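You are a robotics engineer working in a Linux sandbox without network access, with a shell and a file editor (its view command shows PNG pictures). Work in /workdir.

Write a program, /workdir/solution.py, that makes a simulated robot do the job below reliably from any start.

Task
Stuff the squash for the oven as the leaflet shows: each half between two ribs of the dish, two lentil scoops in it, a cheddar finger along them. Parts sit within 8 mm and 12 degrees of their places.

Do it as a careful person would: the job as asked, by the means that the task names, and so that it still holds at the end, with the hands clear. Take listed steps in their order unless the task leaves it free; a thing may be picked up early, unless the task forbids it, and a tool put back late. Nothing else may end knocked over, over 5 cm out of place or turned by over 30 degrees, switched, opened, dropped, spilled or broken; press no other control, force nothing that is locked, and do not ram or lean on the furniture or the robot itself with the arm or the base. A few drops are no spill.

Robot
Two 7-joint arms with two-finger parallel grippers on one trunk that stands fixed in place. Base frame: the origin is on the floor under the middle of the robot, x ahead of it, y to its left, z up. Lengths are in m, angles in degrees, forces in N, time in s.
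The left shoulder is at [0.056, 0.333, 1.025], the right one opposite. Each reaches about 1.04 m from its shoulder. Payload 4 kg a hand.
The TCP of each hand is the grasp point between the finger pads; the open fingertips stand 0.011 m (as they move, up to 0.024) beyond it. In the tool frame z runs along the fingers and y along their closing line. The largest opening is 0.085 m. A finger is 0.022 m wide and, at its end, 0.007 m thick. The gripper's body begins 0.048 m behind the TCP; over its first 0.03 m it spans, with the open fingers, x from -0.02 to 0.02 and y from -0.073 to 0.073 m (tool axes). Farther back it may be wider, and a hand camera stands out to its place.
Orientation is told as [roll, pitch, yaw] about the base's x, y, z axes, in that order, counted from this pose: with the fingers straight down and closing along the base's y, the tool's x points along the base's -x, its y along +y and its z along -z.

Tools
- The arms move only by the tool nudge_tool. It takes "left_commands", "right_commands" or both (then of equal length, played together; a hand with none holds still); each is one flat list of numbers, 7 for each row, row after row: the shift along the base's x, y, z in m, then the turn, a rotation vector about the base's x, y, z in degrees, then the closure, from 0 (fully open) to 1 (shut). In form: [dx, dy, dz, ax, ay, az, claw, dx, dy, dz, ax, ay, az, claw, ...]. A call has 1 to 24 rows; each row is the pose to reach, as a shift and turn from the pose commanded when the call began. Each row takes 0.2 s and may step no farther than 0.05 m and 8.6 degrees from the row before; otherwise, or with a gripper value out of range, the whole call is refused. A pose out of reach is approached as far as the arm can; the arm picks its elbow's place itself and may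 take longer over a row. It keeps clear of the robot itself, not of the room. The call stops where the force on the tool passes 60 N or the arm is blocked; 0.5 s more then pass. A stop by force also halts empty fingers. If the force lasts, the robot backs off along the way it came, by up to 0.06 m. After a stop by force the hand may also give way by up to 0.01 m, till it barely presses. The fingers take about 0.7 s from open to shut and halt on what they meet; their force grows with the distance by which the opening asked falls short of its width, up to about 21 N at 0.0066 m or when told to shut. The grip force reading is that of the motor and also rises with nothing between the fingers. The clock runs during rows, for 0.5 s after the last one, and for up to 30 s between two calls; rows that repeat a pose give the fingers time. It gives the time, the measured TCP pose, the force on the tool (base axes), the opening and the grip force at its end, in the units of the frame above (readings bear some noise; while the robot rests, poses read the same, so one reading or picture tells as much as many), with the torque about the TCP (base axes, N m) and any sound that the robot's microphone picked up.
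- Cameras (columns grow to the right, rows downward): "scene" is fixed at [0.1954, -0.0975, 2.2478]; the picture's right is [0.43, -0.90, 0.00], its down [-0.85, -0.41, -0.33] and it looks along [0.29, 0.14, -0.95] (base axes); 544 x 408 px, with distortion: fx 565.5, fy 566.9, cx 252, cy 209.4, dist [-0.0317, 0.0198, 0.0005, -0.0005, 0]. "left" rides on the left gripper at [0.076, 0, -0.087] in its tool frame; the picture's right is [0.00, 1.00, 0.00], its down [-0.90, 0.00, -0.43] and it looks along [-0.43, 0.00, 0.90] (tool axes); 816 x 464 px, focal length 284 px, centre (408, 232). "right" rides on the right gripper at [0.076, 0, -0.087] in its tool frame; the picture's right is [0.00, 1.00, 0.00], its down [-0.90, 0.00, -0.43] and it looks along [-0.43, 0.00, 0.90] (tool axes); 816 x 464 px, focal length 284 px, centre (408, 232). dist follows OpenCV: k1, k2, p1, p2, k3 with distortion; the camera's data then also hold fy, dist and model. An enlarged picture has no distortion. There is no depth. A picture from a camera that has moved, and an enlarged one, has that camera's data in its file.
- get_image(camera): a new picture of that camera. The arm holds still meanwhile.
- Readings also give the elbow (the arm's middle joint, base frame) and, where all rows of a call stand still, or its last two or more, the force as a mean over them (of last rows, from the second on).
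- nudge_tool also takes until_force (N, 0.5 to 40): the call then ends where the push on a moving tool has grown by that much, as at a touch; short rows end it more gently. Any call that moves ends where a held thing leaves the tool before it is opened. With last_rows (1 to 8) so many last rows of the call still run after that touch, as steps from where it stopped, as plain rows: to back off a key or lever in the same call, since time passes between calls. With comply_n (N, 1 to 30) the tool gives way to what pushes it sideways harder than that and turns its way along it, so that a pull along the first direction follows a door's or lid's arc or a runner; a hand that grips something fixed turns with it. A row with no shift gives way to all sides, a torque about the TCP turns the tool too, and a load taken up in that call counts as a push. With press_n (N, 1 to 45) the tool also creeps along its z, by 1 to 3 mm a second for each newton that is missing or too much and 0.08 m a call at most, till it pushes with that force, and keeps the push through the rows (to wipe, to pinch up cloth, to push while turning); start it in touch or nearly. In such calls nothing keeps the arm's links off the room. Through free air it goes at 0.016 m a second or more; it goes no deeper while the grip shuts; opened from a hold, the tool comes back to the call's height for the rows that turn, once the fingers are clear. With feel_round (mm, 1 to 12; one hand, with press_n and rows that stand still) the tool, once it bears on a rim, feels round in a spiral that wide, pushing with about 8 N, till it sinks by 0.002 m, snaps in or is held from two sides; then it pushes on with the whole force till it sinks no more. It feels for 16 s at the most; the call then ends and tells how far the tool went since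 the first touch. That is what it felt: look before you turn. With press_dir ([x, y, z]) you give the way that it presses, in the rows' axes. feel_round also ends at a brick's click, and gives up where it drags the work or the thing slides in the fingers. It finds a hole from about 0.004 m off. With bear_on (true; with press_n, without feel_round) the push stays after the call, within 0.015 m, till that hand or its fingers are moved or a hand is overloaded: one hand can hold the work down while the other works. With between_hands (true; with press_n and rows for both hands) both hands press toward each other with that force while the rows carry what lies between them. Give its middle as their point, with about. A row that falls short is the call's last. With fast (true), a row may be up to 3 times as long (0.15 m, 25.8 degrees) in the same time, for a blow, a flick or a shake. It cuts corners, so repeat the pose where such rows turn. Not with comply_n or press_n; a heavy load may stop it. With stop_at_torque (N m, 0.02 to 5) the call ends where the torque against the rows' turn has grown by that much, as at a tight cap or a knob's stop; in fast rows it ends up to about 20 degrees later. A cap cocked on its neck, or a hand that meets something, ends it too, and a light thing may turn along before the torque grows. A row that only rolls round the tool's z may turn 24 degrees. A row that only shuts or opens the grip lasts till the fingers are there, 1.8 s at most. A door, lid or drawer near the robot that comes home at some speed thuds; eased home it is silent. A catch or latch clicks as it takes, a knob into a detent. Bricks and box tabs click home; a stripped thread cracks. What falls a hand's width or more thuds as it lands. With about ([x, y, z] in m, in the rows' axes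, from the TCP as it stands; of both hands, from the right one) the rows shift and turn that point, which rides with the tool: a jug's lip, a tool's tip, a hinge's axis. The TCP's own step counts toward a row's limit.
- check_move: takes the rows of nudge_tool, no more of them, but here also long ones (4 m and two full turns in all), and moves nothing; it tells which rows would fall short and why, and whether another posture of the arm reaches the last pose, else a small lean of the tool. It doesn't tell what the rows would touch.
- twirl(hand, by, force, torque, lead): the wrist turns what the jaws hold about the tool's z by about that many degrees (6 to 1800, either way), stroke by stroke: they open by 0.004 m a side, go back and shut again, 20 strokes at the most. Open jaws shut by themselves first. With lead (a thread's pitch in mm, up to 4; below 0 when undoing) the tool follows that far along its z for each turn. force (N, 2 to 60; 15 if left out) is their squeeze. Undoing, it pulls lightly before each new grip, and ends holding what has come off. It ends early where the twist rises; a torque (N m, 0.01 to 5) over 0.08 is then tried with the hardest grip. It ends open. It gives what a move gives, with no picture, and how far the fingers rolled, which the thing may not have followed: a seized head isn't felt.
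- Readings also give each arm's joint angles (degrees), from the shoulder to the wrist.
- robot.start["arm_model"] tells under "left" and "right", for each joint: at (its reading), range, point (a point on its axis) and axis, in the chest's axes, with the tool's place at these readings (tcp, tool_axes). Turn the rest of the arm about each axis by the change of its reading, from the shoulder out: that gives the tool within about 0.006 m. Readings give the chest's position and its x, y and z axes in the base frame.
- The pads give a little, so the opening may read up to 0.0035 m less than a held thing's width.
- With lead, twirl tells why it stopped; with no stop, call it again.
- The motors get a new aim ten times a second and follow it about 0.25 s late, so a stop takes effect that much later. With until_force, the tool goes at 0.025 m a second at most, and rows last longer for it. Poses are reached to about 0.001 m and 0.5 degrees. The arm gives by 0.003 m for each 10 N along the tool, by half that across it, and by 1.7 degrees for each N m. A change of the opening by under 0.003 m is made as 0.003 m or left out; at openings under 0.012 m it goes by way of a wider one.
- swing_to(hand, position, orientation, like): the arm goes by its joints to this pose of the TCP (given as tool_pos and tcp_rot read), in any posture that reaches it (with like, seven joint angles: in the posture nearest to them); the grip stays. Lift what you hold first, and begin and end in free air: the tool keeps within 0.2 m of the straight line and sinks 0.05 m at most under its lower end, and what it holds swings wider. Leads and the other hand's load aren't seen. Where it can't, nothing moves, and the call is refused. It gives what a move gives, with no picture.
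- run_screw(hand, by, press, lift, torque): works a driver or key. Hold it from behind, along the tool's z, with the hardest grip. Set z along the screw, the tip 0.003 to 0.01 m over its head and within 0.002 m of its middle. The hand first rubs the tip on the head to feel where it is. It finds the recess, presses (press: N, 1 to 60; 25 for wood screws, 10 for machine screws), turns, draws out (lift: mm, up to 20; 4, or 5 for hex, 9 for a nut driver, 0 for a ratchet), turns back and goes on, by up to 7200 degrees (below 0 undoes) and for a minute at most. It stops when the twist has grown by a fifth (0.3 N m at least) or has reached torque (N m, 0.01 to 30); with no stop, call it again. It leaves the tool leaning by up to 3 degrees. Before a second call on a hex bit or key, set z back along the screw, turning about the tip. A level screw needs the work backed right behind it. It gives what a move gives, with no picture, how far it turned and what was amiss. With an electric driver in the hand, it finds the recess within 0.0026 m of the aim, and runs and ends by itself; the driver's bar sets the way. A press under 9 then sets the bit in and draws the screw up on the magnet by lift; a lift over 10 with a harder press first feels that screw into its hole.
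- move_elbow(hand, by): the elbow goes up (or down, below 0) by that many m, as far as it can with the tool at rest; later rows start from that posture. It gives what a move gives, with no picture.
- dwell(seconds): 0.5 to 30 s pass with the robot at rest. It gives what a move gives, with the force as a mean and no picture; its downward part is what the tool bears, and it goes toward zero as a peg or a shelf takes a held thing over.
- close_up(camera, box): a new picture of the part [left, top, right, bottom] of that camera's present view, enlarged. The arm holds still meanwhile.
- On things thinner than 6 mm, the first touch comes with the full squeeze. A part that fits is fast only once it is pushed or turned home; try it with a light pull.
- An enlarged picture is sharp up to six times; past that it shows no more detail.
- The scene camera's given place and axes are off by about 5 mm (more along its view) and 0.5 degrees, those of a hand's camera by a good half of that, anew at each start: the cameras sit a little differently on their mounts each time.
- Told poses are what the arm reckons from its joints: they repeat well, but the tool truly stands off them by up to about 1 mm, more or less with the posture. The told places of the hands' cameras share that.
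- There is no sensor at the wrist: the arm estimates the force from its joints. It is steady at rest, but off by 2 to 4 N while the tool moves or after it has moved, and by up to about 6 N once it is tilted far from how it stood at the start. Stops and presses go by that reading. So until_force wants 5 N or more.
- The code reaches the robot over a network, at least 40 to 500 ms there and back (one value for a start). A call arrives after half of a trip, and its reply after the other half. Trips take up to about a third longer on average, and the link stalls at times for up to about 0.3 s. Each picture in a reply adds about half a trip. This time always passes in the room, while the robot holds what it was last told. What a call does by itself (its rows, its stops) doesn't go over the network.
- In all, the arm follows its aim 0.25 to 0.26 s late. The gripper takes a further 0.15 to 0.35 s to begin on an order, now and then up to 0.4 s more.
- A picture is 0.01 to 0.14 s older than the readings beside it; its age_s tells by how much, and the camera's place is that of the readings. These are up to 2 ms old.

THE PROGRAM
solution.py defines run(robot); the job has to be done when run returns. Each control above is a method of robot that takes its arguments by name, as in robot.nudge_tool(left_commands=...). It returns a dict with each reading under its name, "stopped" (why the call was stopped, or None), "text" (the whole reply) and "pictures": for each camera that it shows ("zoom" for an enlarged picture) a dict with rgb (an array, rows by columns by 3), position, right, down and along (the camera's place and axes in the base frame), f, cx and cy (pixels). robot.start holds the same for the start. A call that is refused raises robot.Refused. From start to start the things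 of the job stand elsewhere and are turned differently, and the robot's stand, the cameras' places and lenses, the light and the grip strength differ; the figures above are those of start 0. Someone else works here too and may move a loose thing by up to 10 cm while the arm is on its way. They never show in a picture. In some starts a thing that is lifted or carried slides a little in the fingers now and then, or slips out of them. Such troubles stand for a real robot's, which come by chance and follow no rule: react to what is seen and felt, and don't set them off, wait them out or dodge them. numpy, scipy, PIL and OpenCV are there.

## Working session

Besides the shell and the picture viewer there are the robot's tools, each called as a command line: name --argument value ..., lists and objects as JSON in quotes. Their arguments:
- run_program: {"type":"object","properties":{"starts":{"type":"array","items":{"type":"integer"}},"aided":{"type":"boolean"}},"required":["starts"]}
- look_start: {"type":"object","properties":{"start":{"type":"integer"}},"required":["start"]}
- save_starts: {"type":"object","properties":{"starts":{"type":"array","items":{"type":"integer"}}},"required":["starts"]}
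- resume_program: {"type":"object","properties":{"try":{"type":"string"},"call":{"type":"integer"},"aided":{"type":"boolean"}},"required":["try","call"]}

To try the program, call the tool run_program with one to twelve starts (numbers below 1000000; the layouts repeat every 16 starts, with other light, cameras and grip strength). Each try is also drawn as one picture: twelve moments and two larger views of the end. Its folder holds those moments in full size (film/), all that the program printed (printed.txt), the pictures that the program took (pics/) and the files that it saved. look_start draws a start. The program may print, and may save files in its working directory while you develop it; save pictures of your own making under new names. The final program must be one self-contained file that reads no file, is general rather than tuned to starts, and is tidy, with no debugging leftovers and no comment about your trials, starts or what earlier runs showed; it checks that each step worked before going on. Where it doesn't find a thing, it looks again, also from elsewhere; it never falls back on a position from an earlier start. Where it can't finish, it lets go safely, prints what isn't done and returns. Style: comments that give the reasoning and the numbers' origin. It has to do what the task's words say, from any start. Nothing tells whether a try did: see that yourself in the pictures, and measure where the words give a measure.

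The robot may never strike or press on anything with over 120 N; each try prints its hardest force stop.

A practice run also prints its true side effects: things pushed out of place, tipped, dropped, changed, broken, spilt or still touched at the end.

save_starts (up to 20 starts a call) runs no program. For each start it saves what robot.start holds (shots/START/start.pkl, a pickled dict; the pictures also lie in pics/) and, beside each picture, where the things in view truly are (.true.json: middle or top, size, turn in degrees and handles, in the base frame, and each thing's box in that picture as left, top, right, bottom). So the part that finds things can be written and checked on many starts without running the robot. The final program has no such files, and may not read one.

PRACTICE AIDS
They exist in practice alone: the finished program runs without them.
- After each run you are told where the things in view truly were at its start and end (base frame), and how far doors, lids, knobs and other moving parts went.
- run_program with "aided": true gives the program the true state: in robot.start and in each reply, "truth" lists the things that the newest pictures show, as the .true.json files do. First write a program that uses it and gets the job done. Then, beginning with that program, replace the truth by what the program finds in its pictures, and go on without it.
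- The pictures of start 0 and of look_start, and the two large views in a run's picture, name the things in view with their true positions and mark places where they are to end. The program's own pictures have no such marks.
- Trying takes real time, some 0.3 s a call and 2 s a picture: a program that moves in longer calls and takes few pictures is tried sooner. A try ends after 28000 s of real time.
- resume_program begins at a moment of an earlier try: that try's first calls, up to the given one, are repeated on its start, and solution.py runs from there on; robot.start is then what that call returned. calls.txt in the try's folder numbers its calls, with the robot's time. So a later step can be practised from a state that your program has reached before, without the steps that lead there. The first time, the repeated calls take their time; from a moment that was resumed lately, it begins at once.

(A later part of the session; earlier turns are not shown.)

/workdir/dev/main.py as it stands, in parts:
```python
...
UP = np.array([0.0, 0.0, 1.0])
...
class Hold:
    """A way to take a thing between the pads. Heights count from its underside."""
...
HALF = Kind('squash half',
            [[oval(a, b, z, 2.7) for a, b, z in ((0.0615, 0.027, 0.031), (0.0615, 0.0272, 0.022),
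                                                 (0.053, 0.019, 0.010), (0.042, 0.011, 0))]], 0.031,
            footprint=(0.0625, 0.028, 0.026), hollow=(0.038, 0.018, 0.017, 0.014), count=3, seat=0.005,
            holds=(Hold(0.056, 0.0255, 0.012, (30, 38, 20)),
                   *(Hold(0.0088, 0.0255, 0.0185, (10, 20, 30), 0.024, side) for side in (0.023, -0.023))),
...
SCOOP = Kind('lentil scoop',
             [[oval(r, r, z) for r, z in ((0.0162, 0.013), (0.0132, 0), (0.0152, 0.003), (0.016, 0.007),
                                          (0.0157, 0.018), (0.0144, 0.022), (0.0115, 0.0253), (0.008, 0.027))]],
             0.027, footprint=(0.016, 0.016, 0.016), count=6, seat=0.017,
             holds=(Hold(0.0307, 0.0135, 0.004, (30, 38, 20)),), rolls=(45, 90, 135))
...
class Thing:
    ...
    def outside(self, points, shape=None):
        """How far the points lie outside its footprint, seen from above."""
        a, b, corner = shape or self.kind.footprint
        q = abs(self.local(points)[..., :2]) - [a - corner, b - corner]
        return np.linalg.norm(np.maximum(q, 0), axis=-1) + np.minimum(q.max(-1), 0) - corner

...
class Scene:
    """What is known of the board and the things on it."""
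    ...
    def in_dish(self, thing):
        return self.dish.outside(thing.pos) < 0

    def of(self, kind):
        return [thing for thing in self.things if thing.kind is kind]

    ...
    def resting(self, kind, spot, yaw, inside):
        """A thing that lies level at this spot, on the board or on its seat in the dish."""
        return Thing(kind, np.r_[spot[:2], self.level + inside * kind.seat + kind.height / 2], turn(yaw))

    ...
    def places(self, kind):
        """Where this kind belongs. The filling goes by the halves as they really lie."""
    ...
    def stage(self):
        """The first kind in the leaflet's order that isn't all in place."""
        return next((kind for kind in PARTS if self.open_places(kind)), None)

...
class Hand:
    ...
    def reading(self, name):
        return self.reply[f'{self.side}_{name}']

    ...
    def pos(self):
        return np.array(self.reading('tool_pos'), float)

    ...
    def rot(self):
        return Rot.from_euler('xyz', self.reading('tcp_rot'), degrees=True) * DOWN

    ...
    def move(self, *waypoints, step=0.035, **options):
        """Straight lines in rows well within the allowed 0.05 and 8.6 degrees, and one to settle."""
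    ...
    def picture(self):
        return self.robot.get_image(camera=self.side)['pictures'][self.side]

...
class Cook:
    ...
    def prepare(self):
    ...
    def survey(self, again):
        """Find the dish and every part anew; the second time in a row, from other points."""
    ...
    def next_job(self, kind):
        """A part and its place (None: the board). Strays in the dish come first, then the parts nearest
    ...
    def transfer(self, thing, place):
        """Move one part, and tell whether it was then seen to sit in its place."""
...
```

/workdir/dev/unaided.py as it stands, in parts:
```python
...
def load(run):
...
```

View /tmp/a.png

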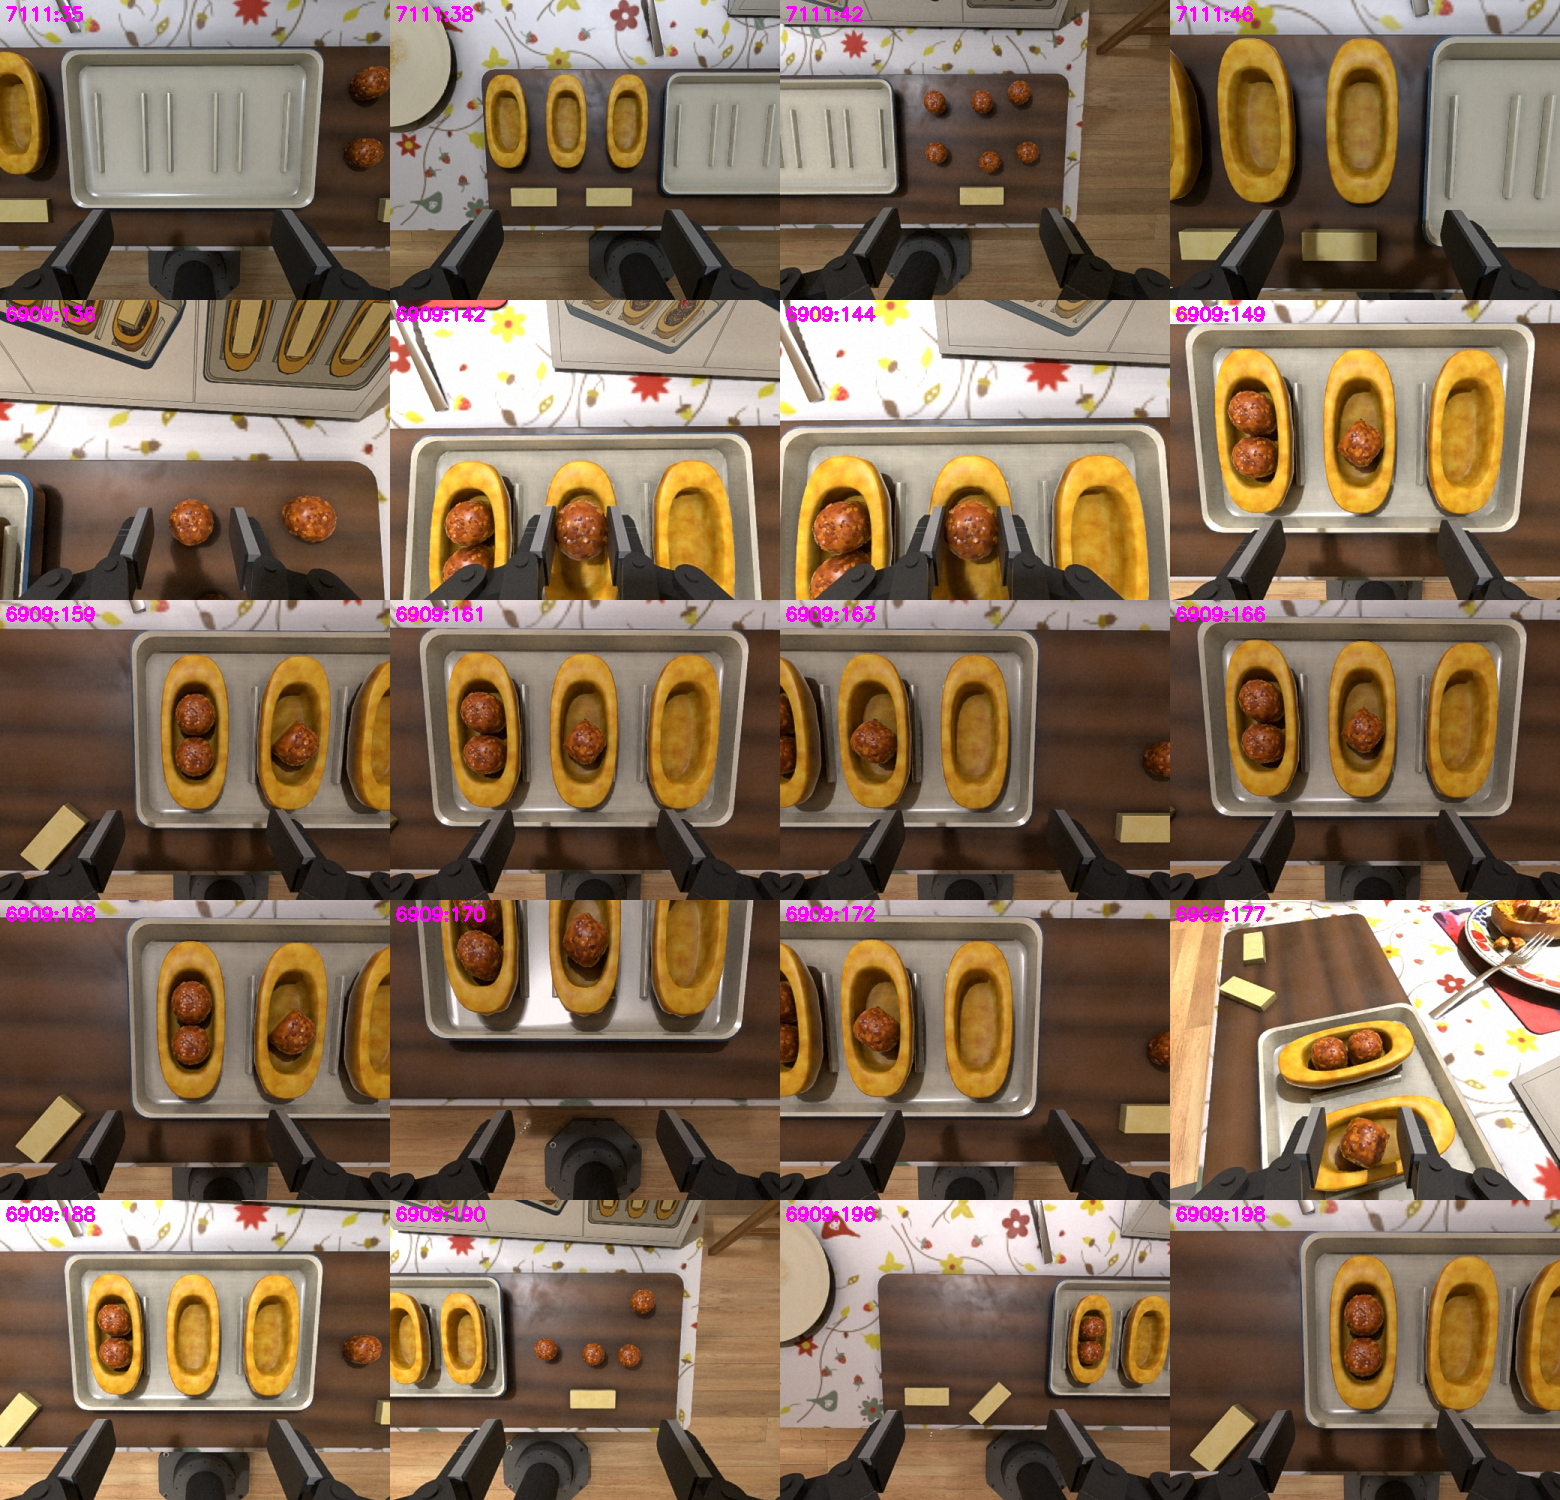

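```bash
cd /workdir && sed -n 10,24p runs/045_start7111/calls.txt; echo; sed -n 10,32p runs/045_start6707/calls.txt; ls runs/045_start7111/film; cat dev/hop.py | head -60; cat dev/drop.py | head -60
```

```text
10 30.6 s get_image
11 30.8 s get_image
12 34.1 s nudge_tool
13 34.1 s get_image
14 37.3 s nudge_tool
15 40.1 s nudge_tool
16 40.1 s get_image
17 44.0 s nudge_tool
18 47.4 s nudge_tool
19 47.5 s get_image
20 49.8 s nudge_tool
21 49.8 s get_image
22 51.9 s nudge_tool
23 53.6 s nudge_tool
24 54.9 s nudge_tool

10 32.6 s get_image
11 33.2 s get_image
12 36.7 s nudge_tool
13 37.0 s get_image
14 40.5 s nudge_tool
15 43.5 s nudge_tool
16 43.8 s get_image
17 47.7 s nudge_tool
18 51.3 s nudge_tool
19 51.6 s get_image
20 54.1 s nudge_tool
21 54.4 s get_image
22 57.0 s nudge_tool
23 58.8 s nudge_tool
24 60.6 s nudge_tool
25 63.8 s nudge_tool
26 64.0 s get_image
27 65.4 s nudge_tool
28 68.0 s nudge_tool
29 68.3 s get_image
30 70.3 s nudge_tool
31 71.9 s nudge_tool
32 73.7 s nudge_tool
00_0s.png
01_26s.png
02_47s.png
03_74s.png
04_102s.png
05_125s.png
06_160s.png
07_190s.png
08_236s.png
09_303s.png
10_358s.png
11_431s.png
import pickle,glob,numpy as np,sys
rows=[]
for p in sorted(sum([glob.glob('runs/%s_*/out.pkl'%a) for a in sys.argv[1:]],[])):
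    O=pickle.load(open(p,'rb'))
    for i in range(1,len(O)):
        O[i]={**{k:v for k,v in O[i-1].items() if k.startswith(('left_','right_'))},**O[i]}
    pics=[(i,r) for i,r in enumerate(O) if r.get('pictures') and r.get('truth')]
    for (i,a),(j,b) in zip(pics,pics[1:]):
        for side in ('left','right'):
            if a.get(side+'_finger_force',0)>0.8 and abs(a[side+'_finger_gap']-0.0307)<0.0015 and b[side+'_finger_force']<0.8:
                S=[np.array(x['centre']) for x in a['truth'] if 'scoop' in x['name']]
                S2=[x for x in b['truth'] if 'scoop' in x['name']]
                H=[np.array(x['centre']) for x in a['truth'] if 'hollow' in x['name']]
                s=min(S,key=lambda s:np.linalg.norm(s-a[side+'_tool_pos']))
                if s[2]<0.795 or not H: continue
                h=min(H,key=lambda h:np.linalg.norm((h-s)[:2]))
                if abs(h[1]-s[1])>0.005: continue
                t=min(S2,key=lambda x:np.linalg.norm((np.array(x['centre'])-s)[:2]))
                others=[o for o in S if o is not s and abs(o[1]-h[1])<0.01 and abs(o[0]-h[0])<0.04]
                push=[0,0]
                if others:
                    o=others[0]; o2=min((np.array(x['centre']) for x in S2),key=lambda x:np.linalg.norm(x-o)); push=1000*(o2-o)[:2]
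                last=[r for r in O[i:j] if r.get(side+'_finger_force',0)>0.8][-1]
                dz=last[side+'_tool_pos'][2]-a[side+'_tool_pos'][2]
                rows.append((len(others),*(1000*(s-h)[:2]),1000*(s[2]+dz-0.79),*(1000*(np.array(t['centre'])-s)[:2]),*push,t['tilt'],a[side+'_tcp_rot'][1],p.split('/')[1],i))
    del O
pickle.dump(rows,open('/tmp/hop.pkl','wb'))
A=np.array([r[:10] for r in rows])
np.set_printoptions(suppress=True,linewidth=150)
for n in (0,1):
    B=A[A[:,0]==n]; print('others',n,len(B))
    for k,name in enumerate(['x','y','drop','hopx','hopy','pushx','pushy','tilt','pitch'],1): print('  ',name,np.percentile(B[:,k],[0,5,25,50,75,95,100]).round(1))
for r in rows:
    if np.hypot(r[4],r[5])>2.5 or np.hypot(r[6],r[7])>2.5: print(np.round(r[:10],1),r[10:])
import sys,glob; sys.path.insert(0,'/workdir/dev')
from rp import *
for path in sorted(glob.glob('/workdir/runs/%s_*/out.pkl'%sys.argv[1])):
    F=views(path); out=[]
    for a,b in zip(F,F[1:]):
        if a['force']>1.5 and 0.029<a['gap']<0.032 and b['force']<1:
            S=[t for t in truths(a) if t.kind is SCOOP]; H=[t for t in truths(a) if t.kind is HALF]
            s=min(S,key=lambda t:np.linalg.norm(t.pos-a['pos'])); h=min(H,key=s.off)
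            s2=min([t for t in truths(b) if t.kind is SCOOP],key=s.off)
            out.append('%+.0f,%+.0f z%.0f t%d>%+.0f,%+.0f%s'%(*(1000*(s.pos-h.pos)[:2]),1000*(s.pos[2]-s2.pos[2]),s.tt,*(1000*(s2.pos-s.pos)[:2]),' T%d'%s2.tt if s2.tt>2 else ''))
    print(path.split('/')[-2][9:],' | '.join(out[:6]))
```

```bash
cd /workdir && ls runs | sed 's/_.*//' | uniq -c | tr '\n' ' '; echo; ls runs/*/out.pkl | sed 's/runs\///; s/_.*//' | uniq -c | tr '\n' ' '; echo; timeout 550 python3 dev/hop.py 030 031 032 033 035 037 038 041 042 2>&1 | tail -70
```

```text
      1 002       1 003       1 004       1 005       6 006       1 007       2 008       1 009       1 010       1 011       2 012       2 013      10 014       1 015       1 016       2 017      12 018       8 019       4 020       6 021       4 022       6 023      10 024      12 030       1 031       4 032       3 033       4 034       6 035      12 036       1 037       2 038       4 039      12 040       2 041       2 042       3 043       4 044      12 045 
      1 002       1 003       1 004       1 005       6 006       2 013      10 014       1 015       1 016       2 017      12 018       8 019       4 020       6 021       4 022       6 023      10 024      12 030       1 031       4 032       3 033       4 034       6 035       1 037       2 038       4 039       2 041       2 042       3 043       4 044 
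others 0 72
   x [-18.  17.  17.  17.  18.  18.  19.]
   y [-2. -1.  0.  0.  0.  1.  1.]
   drop [11.  15.  16.  16.  16.6 17.3 18.2]
   hopx [-8.  -3.5 -1.   0.   0.   2.9  6. ]
   hopy [-2. -2. -1.  0.  1.  2.  3.]
   pushx [0. 0. 0. 0. 0. 0. 0.]
   pushy [0. 0. 0. 0. 0. 0. 0.]
   tilt [0. 0. 0. 0. 0. 0. 0.]
   pitch [29.7 29.8 29.9 30.1 30.1 30.3 30.5]
others 1 72
   x [-19. -19. -18. -18. -18. -17.  17.]
   y [-1. -1.  0.  0.  0.  1.  1.]
   drop [15. 16. 16. 17. 17. 18. 18.]
   hopx [-2. -1.  0.  0.  0.  0.  2.]
   hopy [-1. -1.  0.  0.  0.  1.  2.]
   pushx [0. 0. 0. 0. 0. 0. 0.]
   pushy [0. 0. 0. 0. 0. 0. 0.]
   tilt [0. 0. 0. 0. 0. 0. 0.]
   pitch [29.7 29.7 29.9 30.  30.2 30.3 30.3]
[ 0.  19.  -1.  16.1 -8.   0.   0.   0.   0.  30.1] ('030_start1033', 150)
[ 0.  18.   0.  17.2 -4.  -2.   0.   0.   0.  29.7] ('030_start1066', 149)
[ 0.  18.   0.  16.  -3.   1.   0.   0.   0.  30.2] ('030_start1067', 89)
[ 0.  17.   0.  16.9  6.   0.   0.   0.   0.  30.1] ('030_start1080', 88)
[ 0.  18.   0.  18.  -3.   2.   0.   0.   0.  29.9] ('030_start1091', 88)
[ 0.  17.  -1.  16.  -3.   3.   0.   0.   0.  29.8] ('030_start1091', 148)
[ 0.  17.   0.  15.9 -3.   0.   0.   0.   0.  29.9] ('030_start1096', 157)
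[ 0.  18.  -1.  16.4  0.   3.   0.   0.   0.  29.7] ('035_start1075', 117)
[ 0.  17.   1.  17.   2.  -2.   0.   0.   0.  30.4] ('035_start1080', 89)
[ 0.  17.   1.  16.   6.  -1.   0.   0.   0.  30.1] ('035_start80', 88)
[ 0.  17.   0.  16.4 -6.   0.   0.   0.   0.  29.9] ('035_start81', 111)
[ 0.  17.   0.  16.9 -8.  -1.   0.   0.   0.  29.9] ('037_start2707', 134)
[ 0.  17.   0.  11.  -2.  -2.   0.   0.   0.  29.9] ('037_start2707', 170)
[ 0.  18.  -2.  16.2  5.   2.   0.   0.   0.  30.1] ('041_start4909', 87)
[  0.  -18.    0.   16.    2.    2.    0.    0.    0.   29.8] ('041_start4909', 151)
[ 0.  17.  -1.  15.   4.   1.   0.   0.   0.  29.9] ('042_start4909', 111)
[  1.  -19.   -1.   17.    2.    2.    0.    0.    0.   30.3] ('042_start4909', 157)
[ 0.  18.   0.  15.  -3.  -1.   0.   0.   0.  30.1] ('042_start57', 164)
[ 0.  17.   1.  16.1 -3.   2.   0.   0.   0.  30.2] ('042_start57', 195)
```

```bash
cd /workdir && cp /tmp/hop.pkl /tmp/hop_a.pkl; timeout 570 python3 dev/hop.py 006 013 014 015 016 017 018 021 024 034 039 2>&1 | tail -90; grep -h "SCOOP_SPOTS =" runs/0{06,13,14,18,21,24,30}_*/solution.py | sort | uniq -c
```

```text
others 0 163
   x [-19.  16.  17.  18.  18.  19.  19.]
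   y [-2. -2. -1.  0.  0.  1.  2.]
   drop [ 9.  12.7 15.7 16.  16.8 17.5 18.9]
   hopx [-5.  -3.  -1.   0.   0.   3.9  9. ]
   hopy [-3. -2. -1.  0.  1.  2.  3.]
   pushx [0. 0. 0. 0. 0. 0. 0.]
   pushy [0. 0. 0. 0. 0. 0. 0.]
   tilt [0. 0. 0. 0. 0. 0. 0.]
   pitch [29.7 29.8 30.  30.1 30.1 30.3 30.4]
others 1 159
   x [-20. -19. -18. -18. -18. -17.  17.]
   y [-2. -1.  0.  0.  0.  1.  2.]
   drop [11.8 12.8 16.  16.  17.  17.  18. ]
   hopx [-2. -1.  0.  0.  0.  1.  4.]
   hopy [-2. -1.  0.  0.  0.  1.  3.]
   pushx [0. 0. 0. 0. 0. 0. 1.]
   pushy [-1.  0.  0.  0.  0.  0.  0.]
   tilt [0. 0. 0. 0. 0. 0. 0.]
   pitch [29.5 29.8 29.9 30.  30.1 30.3 30.5]
[  0. -19.   0.  13.   3.   1.   0.   0.   0.  30.] ('006_start0', 89)
[ 0.  16.  -1.  12.6  4.   0.   0.   0.   0.  30.1] ('006_start1', 55)
[ 0.  16.   0.  12.6 -3.   0.   0.   0.   0.  30. ] ('006_start1', 103)
[ 0.  18.   1.  12.5 -3.  -1.   0.   0.   0.  30. ] ('006_start3', 103)
[ 0.  17.   1.  13.4 -3.   1.   0.   0.   0.  30.1] ('006_start5', 55)
[ 0.  17.  -1.  12.7  6.   0.   0.   0.   0.  30. ] ('006_start6', 55)
[ 0.  18.  -2.  16.   1.   3.   0.   0.   0.  30.1] ('013_start3', 98)
[ 0.  18.  -1.  17.8  5.   0.   0.   0.   0.  30. ] ('014_start16', 86)
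[  1.  -19.    0.   16.2   2.    2.    0.    0.    0.   30. ] ('014_start16', 169)
[  1.  -18.   -1.   16.2   0.    3.    0.    0.    0.   30.1] ('014_start20', 180)
[ 0.  19.  -2.  16.  -1.   3.   0.   0.   0.  30.2] ('014_start20', 197)
[  1.  -18.   -1.   16.2  -1.    3.    0.    0.    0.   30.4] ('014_start20', 212)
[ 0.  19.  -1.  16.9  2.   2.   0.   0.   0.  30. ] ('014_start21', 85)
[ 0.  18.   1.  16.   5.  -1.   0.   0.   0.  29.9] ('014_start23', 147)
[ 0.  18.  -2.  15.5  0.   3.   0.   0.   0.  29.9] ('014_start24', 84)
[ 0.  18.   1.  16.4  3.  -2.   0.   0.   0.  29.9] ('014_start26', 159)
[  1.  -18.   -2.   16.8   0.    3.    0.    0.    0.   30. ] ('014_start27', 151)
[ 0.  18.  -1.  18.1 -4.   1.   0.   0.   0.  30.1] ('018_start29', 150)
[ 0.  18.   0.  16.   4.   0.   0.   0.   0.  29.9] ('018_start30', 117)
[ 0.  17.   1.  16.  -3.  -1.   0.   0.   0.  29.9] ('018_start33', 87)
[ 0.  17.  -1.  16.   0.   3.   0.   0.   0.  30.1] ('018_start35', 107)
[ 0.  16.   0.  16.1  3.  -1.   0.   0.   0.  30. ] ('018_start37', 148)
[ 0.  17.   0.  16.  -2.   3.   0.   0.   0.  29.8] ('018_start38', 109)
[ 0.  17.  -1.  16.8  5.   2.   0.   0.   0.  29.8] ('018_start38', 161)
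[ 0.  18.   1.  15.7 -3.   1.   0.   0.   0.  30.2] ('018_start39', 86)
[ 0.  18.   0.  16.6  4.   0.   0.   0.   0.  30.1] ('018_start39', 177)
[  1.  -19.    0.   16.4   3.    1.    0.    0.    0.   29.9] ('021_start49', 128)
[ 0.  18.   0.  16.  -3.  -3.   0.   0.   0.  30.2] ('021_start49', 174)
[  0.  -18.    0.   17.   -4.    1.    0.    0.    0.   30.1] ('021_start51', 149)
[ 0.  17.   0.  18.  -4.   0.   0.   0.   0.  30.2] ('024_start61', 149)
[ 0.  18.   0.  17.   4.   0.   0.   0.   0.  30.2] ('024_start62', 89)
[ 0.  18.   0.  16.5  3.   1.   0.   0.   0.  29.7] ('024_start62', 119)
[ 0.  18.  -1.  15.4 -4.  -1.   0.   0.   0.  30.2] ('024_start73', 149)
[ 0.  18.   1.  17.3 -1.  -3.   0.   0.   0.  30.1] ('024_start75', 87)
[ 0.  18.   0.  15.8 -2.  -2.   0.   0.   0.  30.1] ('024_start75', 118)
[ 0.  18.   0.  15.6 -3.  -2.   0.   0.   0.  30.1] ('034_start77', 118)
[ 0. 17. -1. 16.  2.  2.  0.  0.  0. 30.] ('034_start78', 485)
[ 0.  18.   0.  15.3 -5.  -2.   0.   0.   0.  30.3] ('039_start86', 438)
[ 0.  18.   1.  14.8  0.  -3.   0.   0.   0.  30.4] ('039_start86', 572)
[  0.  -18.    0.   16.    9.    1.    0.    0.    0.   30.2] ('039_start86', 668)
[ 1. 16.  0. 16.  4.  1.  0.  0.  0. 30.] ('039_start86', 719)
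     28 SCOOP_SPOTS = (-0.018, 0.017)     # along a half: side by side in its hollow, 3 mm apart
```

```bash
cd /workdir && cat > dev/hop2.py <<'EOF'
import pickle,glob,numpy as np,sys
rows=[]
for p in sorted(sum([glob.glob('runs/%s_*/out.pkl'%a) for a in sys.argv[2:]],[])):
    O=pickle.load(open(p,'rb'))
    for i in range(1,len(O)):
        O[i]={**{k:v for k,v in O[i-1].items() if k.startswith(('left_','right_'))},**O[i]}
    pics=[(i,r) for i,r in enumerate(O) if r.get('pictures') and r.get('truth')]
    for (i,a),(j,b) in zip(pics,pics[1:]):
        for side in ('left','right'):
            if a.get(side+'_finger_force',0)>0.8 and abs(a[side+'_finger_gap']-0.0307)<0.0015 and b[side+'_finger_force']<0.8:
                S=[x for x in a['truth'] if 'scoop' in x['name']]
                S2=[x for x in b['truth'] if 'scoop' in x['name']]
                H=[x for x in a['truth'] if 'hollow' in x['name']]; H2=[x for x in b['truth'] if 'hollow' in x['name']]
                c=lambda x:np.array(x['centre'])
                s=min(S,key=lambda s:np.linalg.norm(c(s)-a[side+'_tool_pos']))
                if c(s)[2]<0.795 or not H: continue
                h=min(H,key=lambda h:np.linalg.norm((c(h)-c(s))[:2])); h2=min(H2,key=lambda x:np.linalg.norm(c(x)-c(h)))
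                if abs(c(h)[1]-c(s)[1])>0.005: continue
                t=min(S2,key=lambda x:np.linalg.norm((c(x)-c(s))[:2]))
                others=[o for o in S if o is not s and abs(c(o)[1]-c(h)[1])<0.01 and abs(c(o)[0]-c(h)[0])<0.04]
                k=[n for n in range(i,j) if O[n].get(side+'_finger_force',0)>0.8][-1]; last=O[k]
                rows.append(dict(run=p.split('/')[1],i=i,n=len(others),s=s,t=t,h=h,h2=h2,side=side,tcp=np.array(a[side+'_tool_pos']),move=np.array(last[side+'_tool_pos'])-a[side+'_tool_pos'],
                   gap=last[side+'_finger_gap'],force=last[side+'_finger_force'],after={x:v for x,v in O[k+1].items() if x.startswith(side)},before={x:v for x,v in last.items() if x.startswith(side)},
                   dish=[x for x in a['truth'] if 'dish' in x['name']]))
    del O
pickle.dump(rows,open(sys.argv[1],'wb'))
EOF
(timeout 560 python3 dev/hop2.py /tmp/h1.pkl 030 031 032 033 035 037 038 041 042 & timeout 560 python3 dev/hop2.py /tmp/h2.pkl 014 018 021 024; wait)
python3 - <<'EOF'
import pickle,numpy as np
R=pickle.load(open('/tmp/h1.pkl','rb'))+pickle.load(open('/tmp/h2.pkl','rb'))
print(R[0]['s'],R[0]['h'])
c=lambda x:np.array(x['centre'])
for r in R:
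    hop=1000*(c(r['t'])-c(r['s'])-r['move'])[:2]; r['hop']=hop
    if np.hypot(*hop)>3.4: print(r['run'],r['n'],'hop',hop.round(1),'move',(1000*r['move']).round(1),'half',(1000*(c(r['h2'])-c(r['h']))).round(),r['h']['tilt'],r['h2']['tilt'],'s tilt',r['s']['tilt'],'s-tcp',(1000*(c(r['s'])-r['tcp'])).round(1),'F %.1f'%r['force'],r['s'].get('turn'),r['t'].get('turn'))
for n in (0,1):
    B=[r for r in R if r['n']==n]; print(n,len(B),np.percentile([np.hypot(*r['hop']) for r in B],[25,50,75,90,95,100]).round(1))
EOF
```

```text
{'name': 'lentil stuffing scoop', 'centre': [0.661, 0.081, 0.806], 'size': [0.032, 0.032, 0.027], 'yaw': -91.0, 'tilt': 1, 'foot_top_z': [0.792, 0.82]} {'name': 'hollow squash half', 'centre': [0.643, 0.082, 0.78], 'size': [0.056, 0.125, 0.031], 'yaw': -90.0, 'tilt': 0, 'foot_top_z': [0.765, 0.796]}
030_start1011 0 hop [-3.5 -1.1] move [1.5 0.1 0. ] half [0. 0. 0.] 0 0 s tilt 0 s-tcp [  4.8   0.3 -17.3] F 7.4 None None
030_start1033 0 hop [-6.1 -1.5] move [-1.9  1.5  0.1] half [0. 0. 0.] 0 0 s tilt 0 s-tcp [  4.8   0.  -17.4] F 9.9 None None
030_start1066 0 hop [-4.  -0.8] move [ 0.  -1.2  0.2] half [0. 0. 0.] 0 0 s tilt 0 s-tcp [  6.4   0.  -16.2] F 5.7 None None
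030_start1080 0 hop [5.9 2.4] move [ 0.1 -2.4  0.9] half [0. 0. 0.] 0 0 s tilt 0 s-tcp [  5.4  -0.2 -16.8] F 6.6 None None
030_start1091 0 hop [-3.  2.] move [0. 0. 0.] half [0. 0. 0.] 0 0 s tilt 0 s-tcp [  4.9  -0.3 -15.2] F 5.7 None None
030_start1091 0 hop [-3.  3.] move [0. 0. 0.] half [0. 0. 0.] 0 0 s tilt 0 s-tcp [  5.3  -0.4 -16.8] F 5.8 None None
030_start1096 0 hop [-3.2  1.7] move [ 0.2 -1.7 -1.1] half [0. 0. 0.] 0 0 s tilt 0 s-tcp [  4.5   0.6 -16.7] F 9.2 None None
035_start80 0 hop [ 6. -1.] move [0. 0. 0.] half [0. 0. 0.] 0 0 s tilt 1 s-tcp [  4.9   1.3 -17.9] F 3.8 None None
035_start81 0 hop [-5.9  0.6] move [-0.1 -0.6  0.4] half [0. 0. 0.] 0 0 s tilt 1 s-tcp [  5.2   0.7 -17.6] F 9.1 None None
037_start2707 0 hop [-8.   0.5] move [ 0.  -1.5  0.9] half [0. 0. 0.] 0 0 s tilt 1 s-tcp [  3.8   0.9 -16.4] F 6.0 None None
041_start4909 0 hop [ 5.  -0.1] move [0.  2.1 0.2] half [0. 0. 0.] 0 0 s tilt 0 s-tcp [  7.8  -2.2 -17.9] F 4.0 None None
042_start4909 0 hop [4. 1.] move [0. 0. 0.] half [0. 0. 0.] 0 0 s tilt 0 s-tcp [  8.   -2.1 -18.4] F 4.3 None None
042_start57 0 hop [-3.3  3.3] move [ 0.3 -1.3  0.1] half [0. 0. 0.] 0 0 s tilt 1 s-tcp [  3.2  -0.4 -17.4] F 6.5 None None
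014_start16 0 hop [ 1.4 -3.2] move [3.6 3.2 0.8] half [0. 0. 0.] 0 0 s tilt 2 s-tcp [  7.1   0.3 -16. ] F 4.4 None None
014_start23 0 hop [ 5. -1.] move [0. 0. 0.] half [0. 0. 0.] 0 0 s tilt 0 s-tcp [  6.5   0.  -17.4] F 5.1 None None
018_start29 0 hop [-4.   1.9] move [ 0.  -0.9  0.1] half [0. 0. 0.] 0 0 s tilt 0 s-tcp [  6.5   0.5 -15.5] F 4.7 None None
018_start30 0 hop [4. 0.] move [0. 0. 0.] half [0. 0. 0.] 0 0 s tilt 0 s-tcp [  7.   -0.1 -17.4] F 4.0 None None
018_start38 0 hop [-2.  3.] move [0. 0. 0.] half [0. 0. 0.] 0 0 s tilt 0 s-tcp [  6.9  -0.2 -17.5] F 6.2 None None
018_start38 0 hop [5.9 3.8] move [-0.9 -1.8  0.8] half [0. 0. 0.] 0 0 s tilt 2 s-tcp [  6.2   0.4 -17.6] F 6.6 None None
018_start39 0 hop [-2.7  3.5] move [-0.3 -2.5 -0.3] half [0. 0. 0.] 0 0 s tilt 0 s-tcp [  6.2  -0.2 -18. ] F 4.8 None None
018_start39 0 hop [ 5.1 -1.7] move [-1.1  1.7  0.6] half [0. 0. 0.] 0 0 s tilt 0 s-tcp [  5.6   0.3 -17.4] F 3.7 None None
021_start49 0 hop [-3. -3.] move [0. 0. 0.] half [0. 0. 0.] 0 0 s tilt 1 s-tcp [  5.7  -0.1 -17. ] F 4.8 None None
021_start51 0 hop [-4.  1.] move [0. 0. 0.] half [0. 0. 0.] 0 0 s tilt 0 s-tcp [  5.7   0.6 -17. ] F 7.6 None None
024_start61 0 hop [-4.  0.] move [0. 0. 0.] half [0. 0. 0.] 0 0 s tilt 0 s-tcp [  6.8   0.3 -15.4] F 5.6 None None
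024_start62 0 hop [4. 0.] move [0. 0. 0.] half [0. 0. 0.] 0 0 s tilt 0 s-tcp [  7.1  -0.2 -16. ] F 6.5 None None
024_start73 0 hop [-3.8 -2.3] move [-0.2  1.3 -0.6] half [0. 0. 0.] 0 0 s tilt 0 s-tcp [  6.1  -0.8 -17.2] F 7.3 None None
0 186 [0.4 1.  2.2 4.  4.6 8. ]
1 186 [0.  0.  1.  1.  1.4 2.8]
```

```bash
cd /workdir && python3 - <<'EOF'
import pickle,numpy as np
from scipy.stats import spearmanr
R=pickle.load(open('/tmp/h1.pkl','rb'))+pickle.load(open('/tmp/h2.pkl','rb'))
c=lambda x:np.array(x['centre'])
print(R[0]['before'].keys())
for n in (0,1):
  B=[r for r in R if r['n']==n]
  hop=np.array([np.hypot(*(1000*(c(r['t'])-c(r['s'])-r['move'])[:2])) for r in B])
  F={'tcpz':[r['tcp'][2]+r['move'][2] for r in B],'drop':[c(r['s'])[2]+r['move'][2] for r in B],'force':[r['force'] for r in B],'gap':[r['gap'] for r in B],
   'dy':[abs((c(r['s'])+r['move']-c(r['h']))[1]) for r in B],'dx':[(c(r['s'])+r['move']-c(r['h']))[0] for r in B],'sx':[(c(r['s'])-r['tcp'])[0] for r in B],'sz':[(c(r['s'])-r['tcp'])[2] for r in B],
   'stilt':[r['s']['tilt'] for r in B],'hx':[c(r['h'])[0] for r in B],'hy':[c(r['h'])[1] for r in B],'i':[r['i'] for r in B],'move':[np.linalg.norm(r['move']) for r in B],
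   'yaw':[abs((r['s']['yaw']+90+45)%90-45) for r in B],'hyaw':[abs(r['h']['yaw']+90) for r in B],
   'dyaw':[abs((r['t']['yaw']-r['s']['yaw']+180)%360-180) for r in B],
   'fz':[r['before'][r['side']+'_wrist_force'][2] for r in B]}
  print('n',n)
  for k,v in F.items():
    v=np.array(v); s=spearmanr(v,hop); q=np.percentile(v,[0,25,50,75,100])
    print('  %6s rho %.2f p %.3f'%(k,s[0],s[1]),q.round(4),[round(hop[(v>=a)&(v<=b)].mean(),1) for a,b in zip(q,q[1:])])
EOF
```

```text
dict_keys(['right_tool_pos', 'right_tcp_rot', 'right_wrist_force', 'right_wrist_torque', 'right_finger_gap', 'right_finger_force', 'right_joint angles', 'right_elbow', 'right_mean force'])
n 0
    tcpz rho 0.12 p 0.104 [0.8221 0.823  0.8233 0.8237 0.8248] [np.float64(1.3), np.float64(1.5), np.float64(1.7), np.float64(1.9)]
    drop rho -0.03 p 0.692 [0.801  0.806  0.8061 0.8069 0.8089] [np.float64(1.5), np.float64(1.5), np.float64(1.9), np.float64(1.5)]
   force rho 0.02 p 0.831 [ 3.2   5.3   6.    6.95 10.5 ] [np.float64(1.7), np.float64(1.3), np.float64(1.6), np.float64(1.5)]
     gap rho -0.19 p 0.009 [0.0296 0.0304 0.0304 0.0305 0.031 ] [np.float64(1.7), np.float64(1.5), np.float64(1.5), np.float64(1.2)]
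      dy rho 0.14 p 0.057 [0.     0.     0.001  0.0014 0.0045] [np.float64(1.3), np.float64(1.4), np.float64(1.5), np.float64(1.8)]
      dx rho -0.00 p 0.983 [-0.018   0.017   0.0177  0.018   0.0217] [np.float64(1.7), np.float64(1.6), np.float64(1.6), np.float64(1.4)]
      sx rho 0.03 p 0.704 [0.0032 0.0053 0.006  0.0065 0.008 ] [np.float64(1.6), np.float64(1.5), np.float64(1.3), np.float64(1.6)]
      sz rho -0.15 p 0.047 [-0.0224 -0.0175 -0.017  -0.0166 -0.0152] [np.float64(1.8), np.float64(1.7), np.float64(1.2), np.float64(1.3)]
   stilt rho 0.11 p 0.120 [0. 0. 0. 1. 2.] [np.float64(1.4), np.float64(1.4), np.float64(1.5), np.float64(1.8)]
      hx rho -0.17 p 0.023 [0.592 0.642 0.643 0.693 0.694] [np.float64(1.9), np.float64(1.4), np.float64(1.4), np.float64(1.3)]
      hy rho -0.01 p 0.865 [-0.183  -0.05    0.      0.0735  0.182 ] [np.float64(1.5), np.float64(1.9), np.float64(1.3), np.float64(1.6)]
       i rho 0.12 p 0.098 [ 84.    94.25 119.   149.   409.  ] [np.float64(1.5), np.float64(1.3), np.float64(1.4), np.float64(1.9)]
    move rho 0.17 p 0.020 [0.     0.     0.0004 0.0017 0.0049] [np.float64(1.3), np.float64(1.3), np.float64(1.5), np.float64(2.0)]
     yaw rho 0.12 p 0.100 [ 0.   0.   0.5 20.  45. ] [np.float64(1.3), np.float64(1.3), np.float64(1.7), np.float64(1.8)]
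    hyaw rho 0.04 p 0.624 [0. 0. 0. 0. 2.] [np.float64(1.5), np.float64(1.5), np.float64(1.5), np.float64(1.5)]
    dyaw rho 0.25 p 0.001 [ 0.  0.  1.  3. 15.] [np.float64(1.1), np.float64(1.2), np.float64(1.8), np.float64(2.0)]
      fz rho 0.02 p 0.813 [-3.2 -0.7  0.1  1.   4.4] [np.float64(1.4), np.float64(1.7), np.float64(1.6), np.float64(1.4)]
n 1
    tcpz rho 0.00 p 0.971 [0.8221 0.8231 0.8235 0.8239 0.8249] [np.float64(0.4), np.float64(0.3), np.float64(0.5), np.float64(0.3)]
    drop rho -0.01 p 0.901 [0.805  0.806  0.8061 0.807  0.808 ] [np.float64(0.4), np.float64(0.4), np.float64(0.4), np.float64(0.4)]
   force rho 0.01 p 0.923 [ 3.4    5.325  6.2    7.2   10.4  ] [np.float64(0.5), np.float64(0.3), np.float64(0.4), np.float64(0.5)]
     gap rho -0.19 p 0.008 [0.0294 0.0304 0.0304 0.0305 0.031 ] [np.float64(0.5), np.float64(0.4), np.float64(0.4), np.float64(0.2)]
      dy rho 0.11 p 0.131 [0.     0.     0.     0.001  0.0039] [np.float64(0.4), np.float64(0.4), np.float64(0.4), np.float64(0.4)]
      dx rho 0.15 p 0.045 [-0.0194 -0.018  -0.018  -0.018   0.018 ] [np.float64(0.4), np.float64(0.4), np.float64(0.3), np.float64(0.5)]
      sx rho 0.33 p 0.000 [0.0037 0.0054 0.0059 0.0064 0.0082] [np.float64(0.2), np.float64(0.3), np.float64(0.4), np.float64(0.7)]
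      sz rho -0.00 p 0.996 [-0.0187 -0.0175 -0.0171 -0.0165 -0.0154] [np.float64(0.4), np.float64(0.4), np.float64(0.5), np.float64(0.3)]
   stilt rho -0.06 p 0.393 [0. 0. 0. 1. 1.] [np.float64(0.4), np.float64(0.4), np.float64(0.4), np.float64(0.4)]
      hx rho 0.02 p 0.798 [0.592 0.642 0.643 0.693 0.694] [np.float64(0.4), np.float64(0.4), np.float64(0.4), np.float64(0.4)]
      hy rho -0.02 p 0.815 [-0.183 -0.05   0.     0.081  0.182] [np.float64(0.3), np.float64(0.5), np.float64(0.4), np.float64(0.3)]
       i rho 0.03 p 0.731 [ 99.   115.25 135.   164.75 425.  ] [np.float64(0.3), np.float64(0.5), np.float64(0.4), np.float64(0.4)]
    move rho 0.32 p 0.000 [0.    0.    0.    0.    0.003] [np.float64(0.4), np.float64(0.4), np.float64(0.4), np.float64(0.4)]
     yaw rho 0.08 p 0.286 [ 0.    0.    0.    4.75 45.  ] [np.float64(0.4), np.float64(0.4), np.float64(0.4), np.float64(0.5)]
    hyaw rho -0.03 p 0.679 [0. 0. 0. 0. 2.] [np.float64(0.4), np.float64(0.4), np.float64(0.4), np.float64(0.4)]
    dyaw rho 0.15 p 0.047 [0. 0. 0. 1. 7.] [np.float64(0.3), np.float64(0.3), np.float64(0.4), np.float64(0.5)]
      fz rho -0.14 p 0.063 [-2.7   -0.575  0.4    1.1    4.1  ] [np.float64(0.5), np.float64(0.4), np.float64(0.4), np.float64(0.3)]
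```

```bash
cd /workdir && cat dev/log.py; cat dev/wall_exp.py | head -50
```

```text
# ---------------------------------------------------------------- development only
import pickle, time, traceback
_LOG = {'out': [], 'lines': [], 'n': 0, 't': 0}
def _fmt(w):
    if isinstance(w, Thing):
        s = '<%s %.1f %.1f %.1f y%.1f t%.0f m%.2f s%.2f' % (w.kind.name.split()[-1][:5], *(w.pos * 1000), w.yaw, w.tilt, w.match, w.seen)
        T = [t for t in _LOG.get('truth') or [] if w.kind.name.split()[-1] in t['name'] and 'plate' not in t['name']]
        if T:
            t = min(T, key=lambda t: np.linalg.norm(np.array(t['centre'][:2]) - w.pos[:2]))
            d = 1000 * (w.pos - t['centre'])
            s += ' err %.1f %.1f %.1f' % tuple(d) + ('' if w.kind is SCOOP else ' %.1f' % fold(w.yaw - t['yaw'] - 90)) + (' TILT%d' % t['tilt'] if t['tilt'] > 2 else '')
        return s + '>'
    if isinstance(w, Grasp): return '[%s h%.0f l%.0f>%.0f w%.1f o%.0f %s off%s]' % (w.hand.side, w.heading, w.lean, w.end_lean, w.width * 1000, w.opening * 1000, 'direct' if w.direct else 'ASIDE', _fmt(w.offset))
    if isinstance(w, np.ndarray): return str(np.round(w * (1000 if abs(w).max() < 2 else 1), 1).tolist())
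    if isinstance(w, (tuple, list)): return ' '.join(_fmt(x) for x in w if not isinstance(x, View))
    return ('%.4g' % w) if isinstance(w, float) else str(w)
def note(*words):
    _LOG['lines'].append('%d %.0fs ' % (_LOG['n'], _LOG['t']) + ' '.join(_fmt(w) for w in words))
def _wrap(cls, name, after):
    f = getattr(cls, name)
    def g(s, *a, **k):
        r = f(s, *a, **k); after(s, r, *a, **k); return r
    setattr(cls, name, g)
_wrap(Hand, 'play', lambda s, r, poses, **k: r or note('stopped', s.side, str(s.reply['stopped'])[:60], s.reading('wrist_force'), poses[-1][0] - s.pos, np.array(s.reading('joint angles'))))
_wrap(Hand, 'take_hold', lambda s, r, w: note('grip' if r else 'NOGRIP', w, s.opening, s.reading('finger_gap'), s.reading('finger_force')))
_wrap(Hand, 'calibrate', lambda s, r: note('calibrate', s.side, r, s.mount - CAMERA, s.white.round()))
_wrap(Cook, 'survey', lambda s, r, again: note('survey', again, s.scene.dish, *s.scene.things))
_wrap(Cook, 'inspect', lambda s, r, t: note('inspect', r[0]))
_wrap(Cook, 'plan', lambda s, r, t, p: note('plan' if r else 'NOPLAN', r))
_wrap(Cook, 'pick', lambda s, r, t, p: note('picked', r[1]) if r else note('NOPICK'))
_wrap(Cook, 'deliver', lambda s, r, g, h, p: r or note('NODELIVER'))
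_wrap(Cook, 'lay_aside', lambda s, r, g, h: note('LAID', g.hand.pos))
_wrap(Cook, 'transfer', lambda s, r, t, p: note('done' if r else 'TROUBLE', *[x for x in s.scene.things if r and x.off(p) < 0.03]))
_wrap(Scene, 'examine', lambda s, r, g, v: (r.tilt > 3 or r.match < 0.7) and note('examined', r))
class _Log:
    def __init__(s, robot):
        s.r = robot; s.start = robot.start; s.Refused = robot.Refused
        _LOG['out'].append(dict({k: v for k, v in robot.start.items() if k != 'pictures'}, call='start', args={}))
    def __getattr__(s, k):
        f = getattr(s.r, k)
        def g(**kw):
            r = f(**kw); q = dict(r); q['call'] = k; q['args'] = kw; _LOG['out'].append(q)
            _LOG['n'] += 1; _LOG['t'] = r.get('time', _LOG['t'])
            if r.get('pictures'): _LOG['truth'] = r.get('truth')
            if k == 'swing_to': note('SWING')
            return {a: b for a, b in r.items() if a != 'truth'}
        return g
_run = run
def run(robot):
    try: _run(_Log(robot))
    except Exception:
        note(traceback.format_exc()); print(traceback.format_exc()[-600:])
    finally:
        pickle.dump(_LOG['out'], open('out.pkl', 'wb')); open('log.txt', 'w').write('\n'.join(_LOG['lines']) + '\n')
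        T = {}
        for r in _LOG['out'][-12:]:
            for t in r.get('truth') or []: T[tuple(t['centre'])] = t['tilt'] if t['name'].split()[-1] in ('half', 'scoop', 'finger') else 0
        print('calls', _LOG['n'], 'troubles', sum('TROUBLE' in l for l in _LOG['lines']), 'drops', _LOG.get('drops', 0), 'max tilt', max(T.values(), default=None))


def _exp(robot):
    cook = Cook(robot); cook.prepare(); cook.survey(False); sc = cook.scene
    for k, (thing, (depth, lean, squeeze)) in enumerate(zip(sorted(sc.of(HALF), key=lambda t: t.pos[1]), ((0.007, 0, 0.0027), (0.010, 0, 0.0027), (0.011, 10, 0.0027)))):
        thing, above = cook.inspect(thing); hand = cook.left
        waist = thing.at([0, -0.0225, 0.027 - 0.0155])
        rot = attitude(thing.yaw, lean); pos = grip_point(waist, thing.top - depth, thing.yaw, lean, 0.010)
        hand.travel(pos + 0.025 * UP, rot, cook.safe_height, 0.022); hand.look()
        print('depth', depth, 'lean', lean, 'left', round(hand.lower(pos, rot), 4), hand.reading('wrist_force'))
        hand.grip(0.008); print(' gap', hand.reading('finger_gap'), hand.reading('finger_force'), hand.reading('wrist_force'))
        gap = hand.reading('finger_gap'); hand.grip(0.022); hand.grip(gap - squeeze); print(' gap', hand.reading('finger_gap'), hand.reading('finger_force'))
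        def tell(w):
            hand.look(); T = [t for t in _LOG['truth'] if 'half' in t['name']]; t = min(T, key=lambda t: np.linalg.norm(np.array(t['centre']) - thing.pos))
            print('  ', w, t['centre'], t['tilt'], t['yaw'], hand.reading('finger_gap'), hand.reading('finger_force'), hand.reply['stopped'])
        tell('gripped')
        hand.move((pos + 0.025 * UP, rot), step=0.012); tell('up')
        hand.move((pos + [0.02, 0, 0.025], rot), (pos + [0, 0, 0.025], rot), step=0.025); tell('moved')
        hand.lower(pos, rot); hand.grip(0.022); tell('down'); hand.rise(cook.safe_height); tell('free')
_run = _exp
```

```bash
cd /workdir && cat > dev/hop_exp.py <<'EOF'


import pickle, traceback
_T = {}
class _Spy:
    def __init__(s, robot): s.r = robot; s.start = robot.start; s.Refused = robot.Refused
    def __getattr__(s, k):
        f = getattr(s.r, k)
        def g(**kw):
            r = f(**kw)
            if r.get('pictures'): _T['truth'] = r.get('truth')
            return r
        return g
_V = {'v': 'base'}
_ROWS = []
def _near(word, p):
    return min((t for t in _T['truth'] if word in t['name']), key=lambda t: np.linalg.norm(np.array(t['centre'])[:2] - p[:2]))
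_deliver, _aside, _placed = Cook.deliver, Cook.lay_aside, Scene.placed
def _d(s, grasp, held, place):
    ok = _deliver(s, grasp, held, place)
    if ok and held.kind is SCOOP:
        h = grasp.hand; v = _V['v']
        if v == 'rim': h.move((h.pos - 0.0025 * UP, h.rot), step=0.001)
        if v == 'out': h.move((h.pos + [0.003, 0, 0], h.rot), step=0.001)
        h.picture()
        _V['row'] = dict(v=v, s=_near('scoop', h.pos), h=_near('hollow', h.pos), tcp=h.pos, F=h.reading('wrist_force'), grip=h.reading('finger_force'))
    return ok
def _a(s, grasp, held):
    _aside(s, grasp, held); h = grasp.hand
    s.scene.things.append(s.scene.resting(SCOOP, h.pos + h.rot.apply(held.pos), 0, False))
Cook.deliver, Cook.lay_aside = _d, _a
VARIANTS = ['base', 'rim', 'out', 'narrow', 'high']
def _exp(robot):
    global LET_GO
    cook = Cook(robot); sc = cook.scene; cook.prepare()
    for _ in range(5):
        cook.survey(False)
        if sc.stage() is not HALF: break
        job = cook.next_job(HALF)
        while job and cook.transfer(*job) and sc.stage() is HALF: job = cook.next_job(HALF)
    usual = SCOOP.holds; n = 0
    for cycle in range(10):
        for k in (2, 1, 0):
            _V['v'] = v = VARIANTS[n % len(VARIANTS)]; n += 1; _V['row'] = None
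            loose = [t for t in sc.of(SCOOP) if not sc.in_dish(t) and t.pos[1] < sc.dish.pos[1]]
            half = sc.places(HALF)[k]
            if not loose or any(half.outside(t.pos) < 0 for t in sc.of(SCOOP)): continue
            LET_GO = 0.0035 if v == 'narrow' else 0.009
            SCOOP.holds = (Hold(0.0307, 0.0145, 0.010, (30, 38, 20)),) if v == 'high' else usual
            cook.missed = []
            cook.transfer(loose[(cycle * 7 + k) % len(loose)], sc.places(SCOOP)[2 * k + 1])
            r = _V['row']
            if r:
                c = np.array(r['s']['centre']); r['t'] = _near('scoop', c); r['h2'] = _near('hollow', c); _ROWS.append(r)
            LET_GO, SCOOP.holds = 0.009, usual
        if cycle == 9: break
        Scene.placed = lambda s, kind: [] if kind is SCOOP else _placed(s, kind)
        for t in [t for t in sc.of(SCOOP) if sc.in_dish(t)]:
            cook.missed = []; cook.transfer(t, None)
        Scene.placed = _placed
        cook.survey(False)
def run(robot):
    try: _exp(_Spy(robot))
    except Exception: print(traceback.format_exc()[-900:])
    pickle.dump(_ROWS, open('rows.pkl', 'wb')); print(len(_ROWS), 'drops')
EOF
cat dev/main.py dev/hop_exp.py > solution.py; python3 -c "import solution"; df -h /workdir | tail -1
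```

```text
/dev/vda        252G   28G   54G  34% /
```

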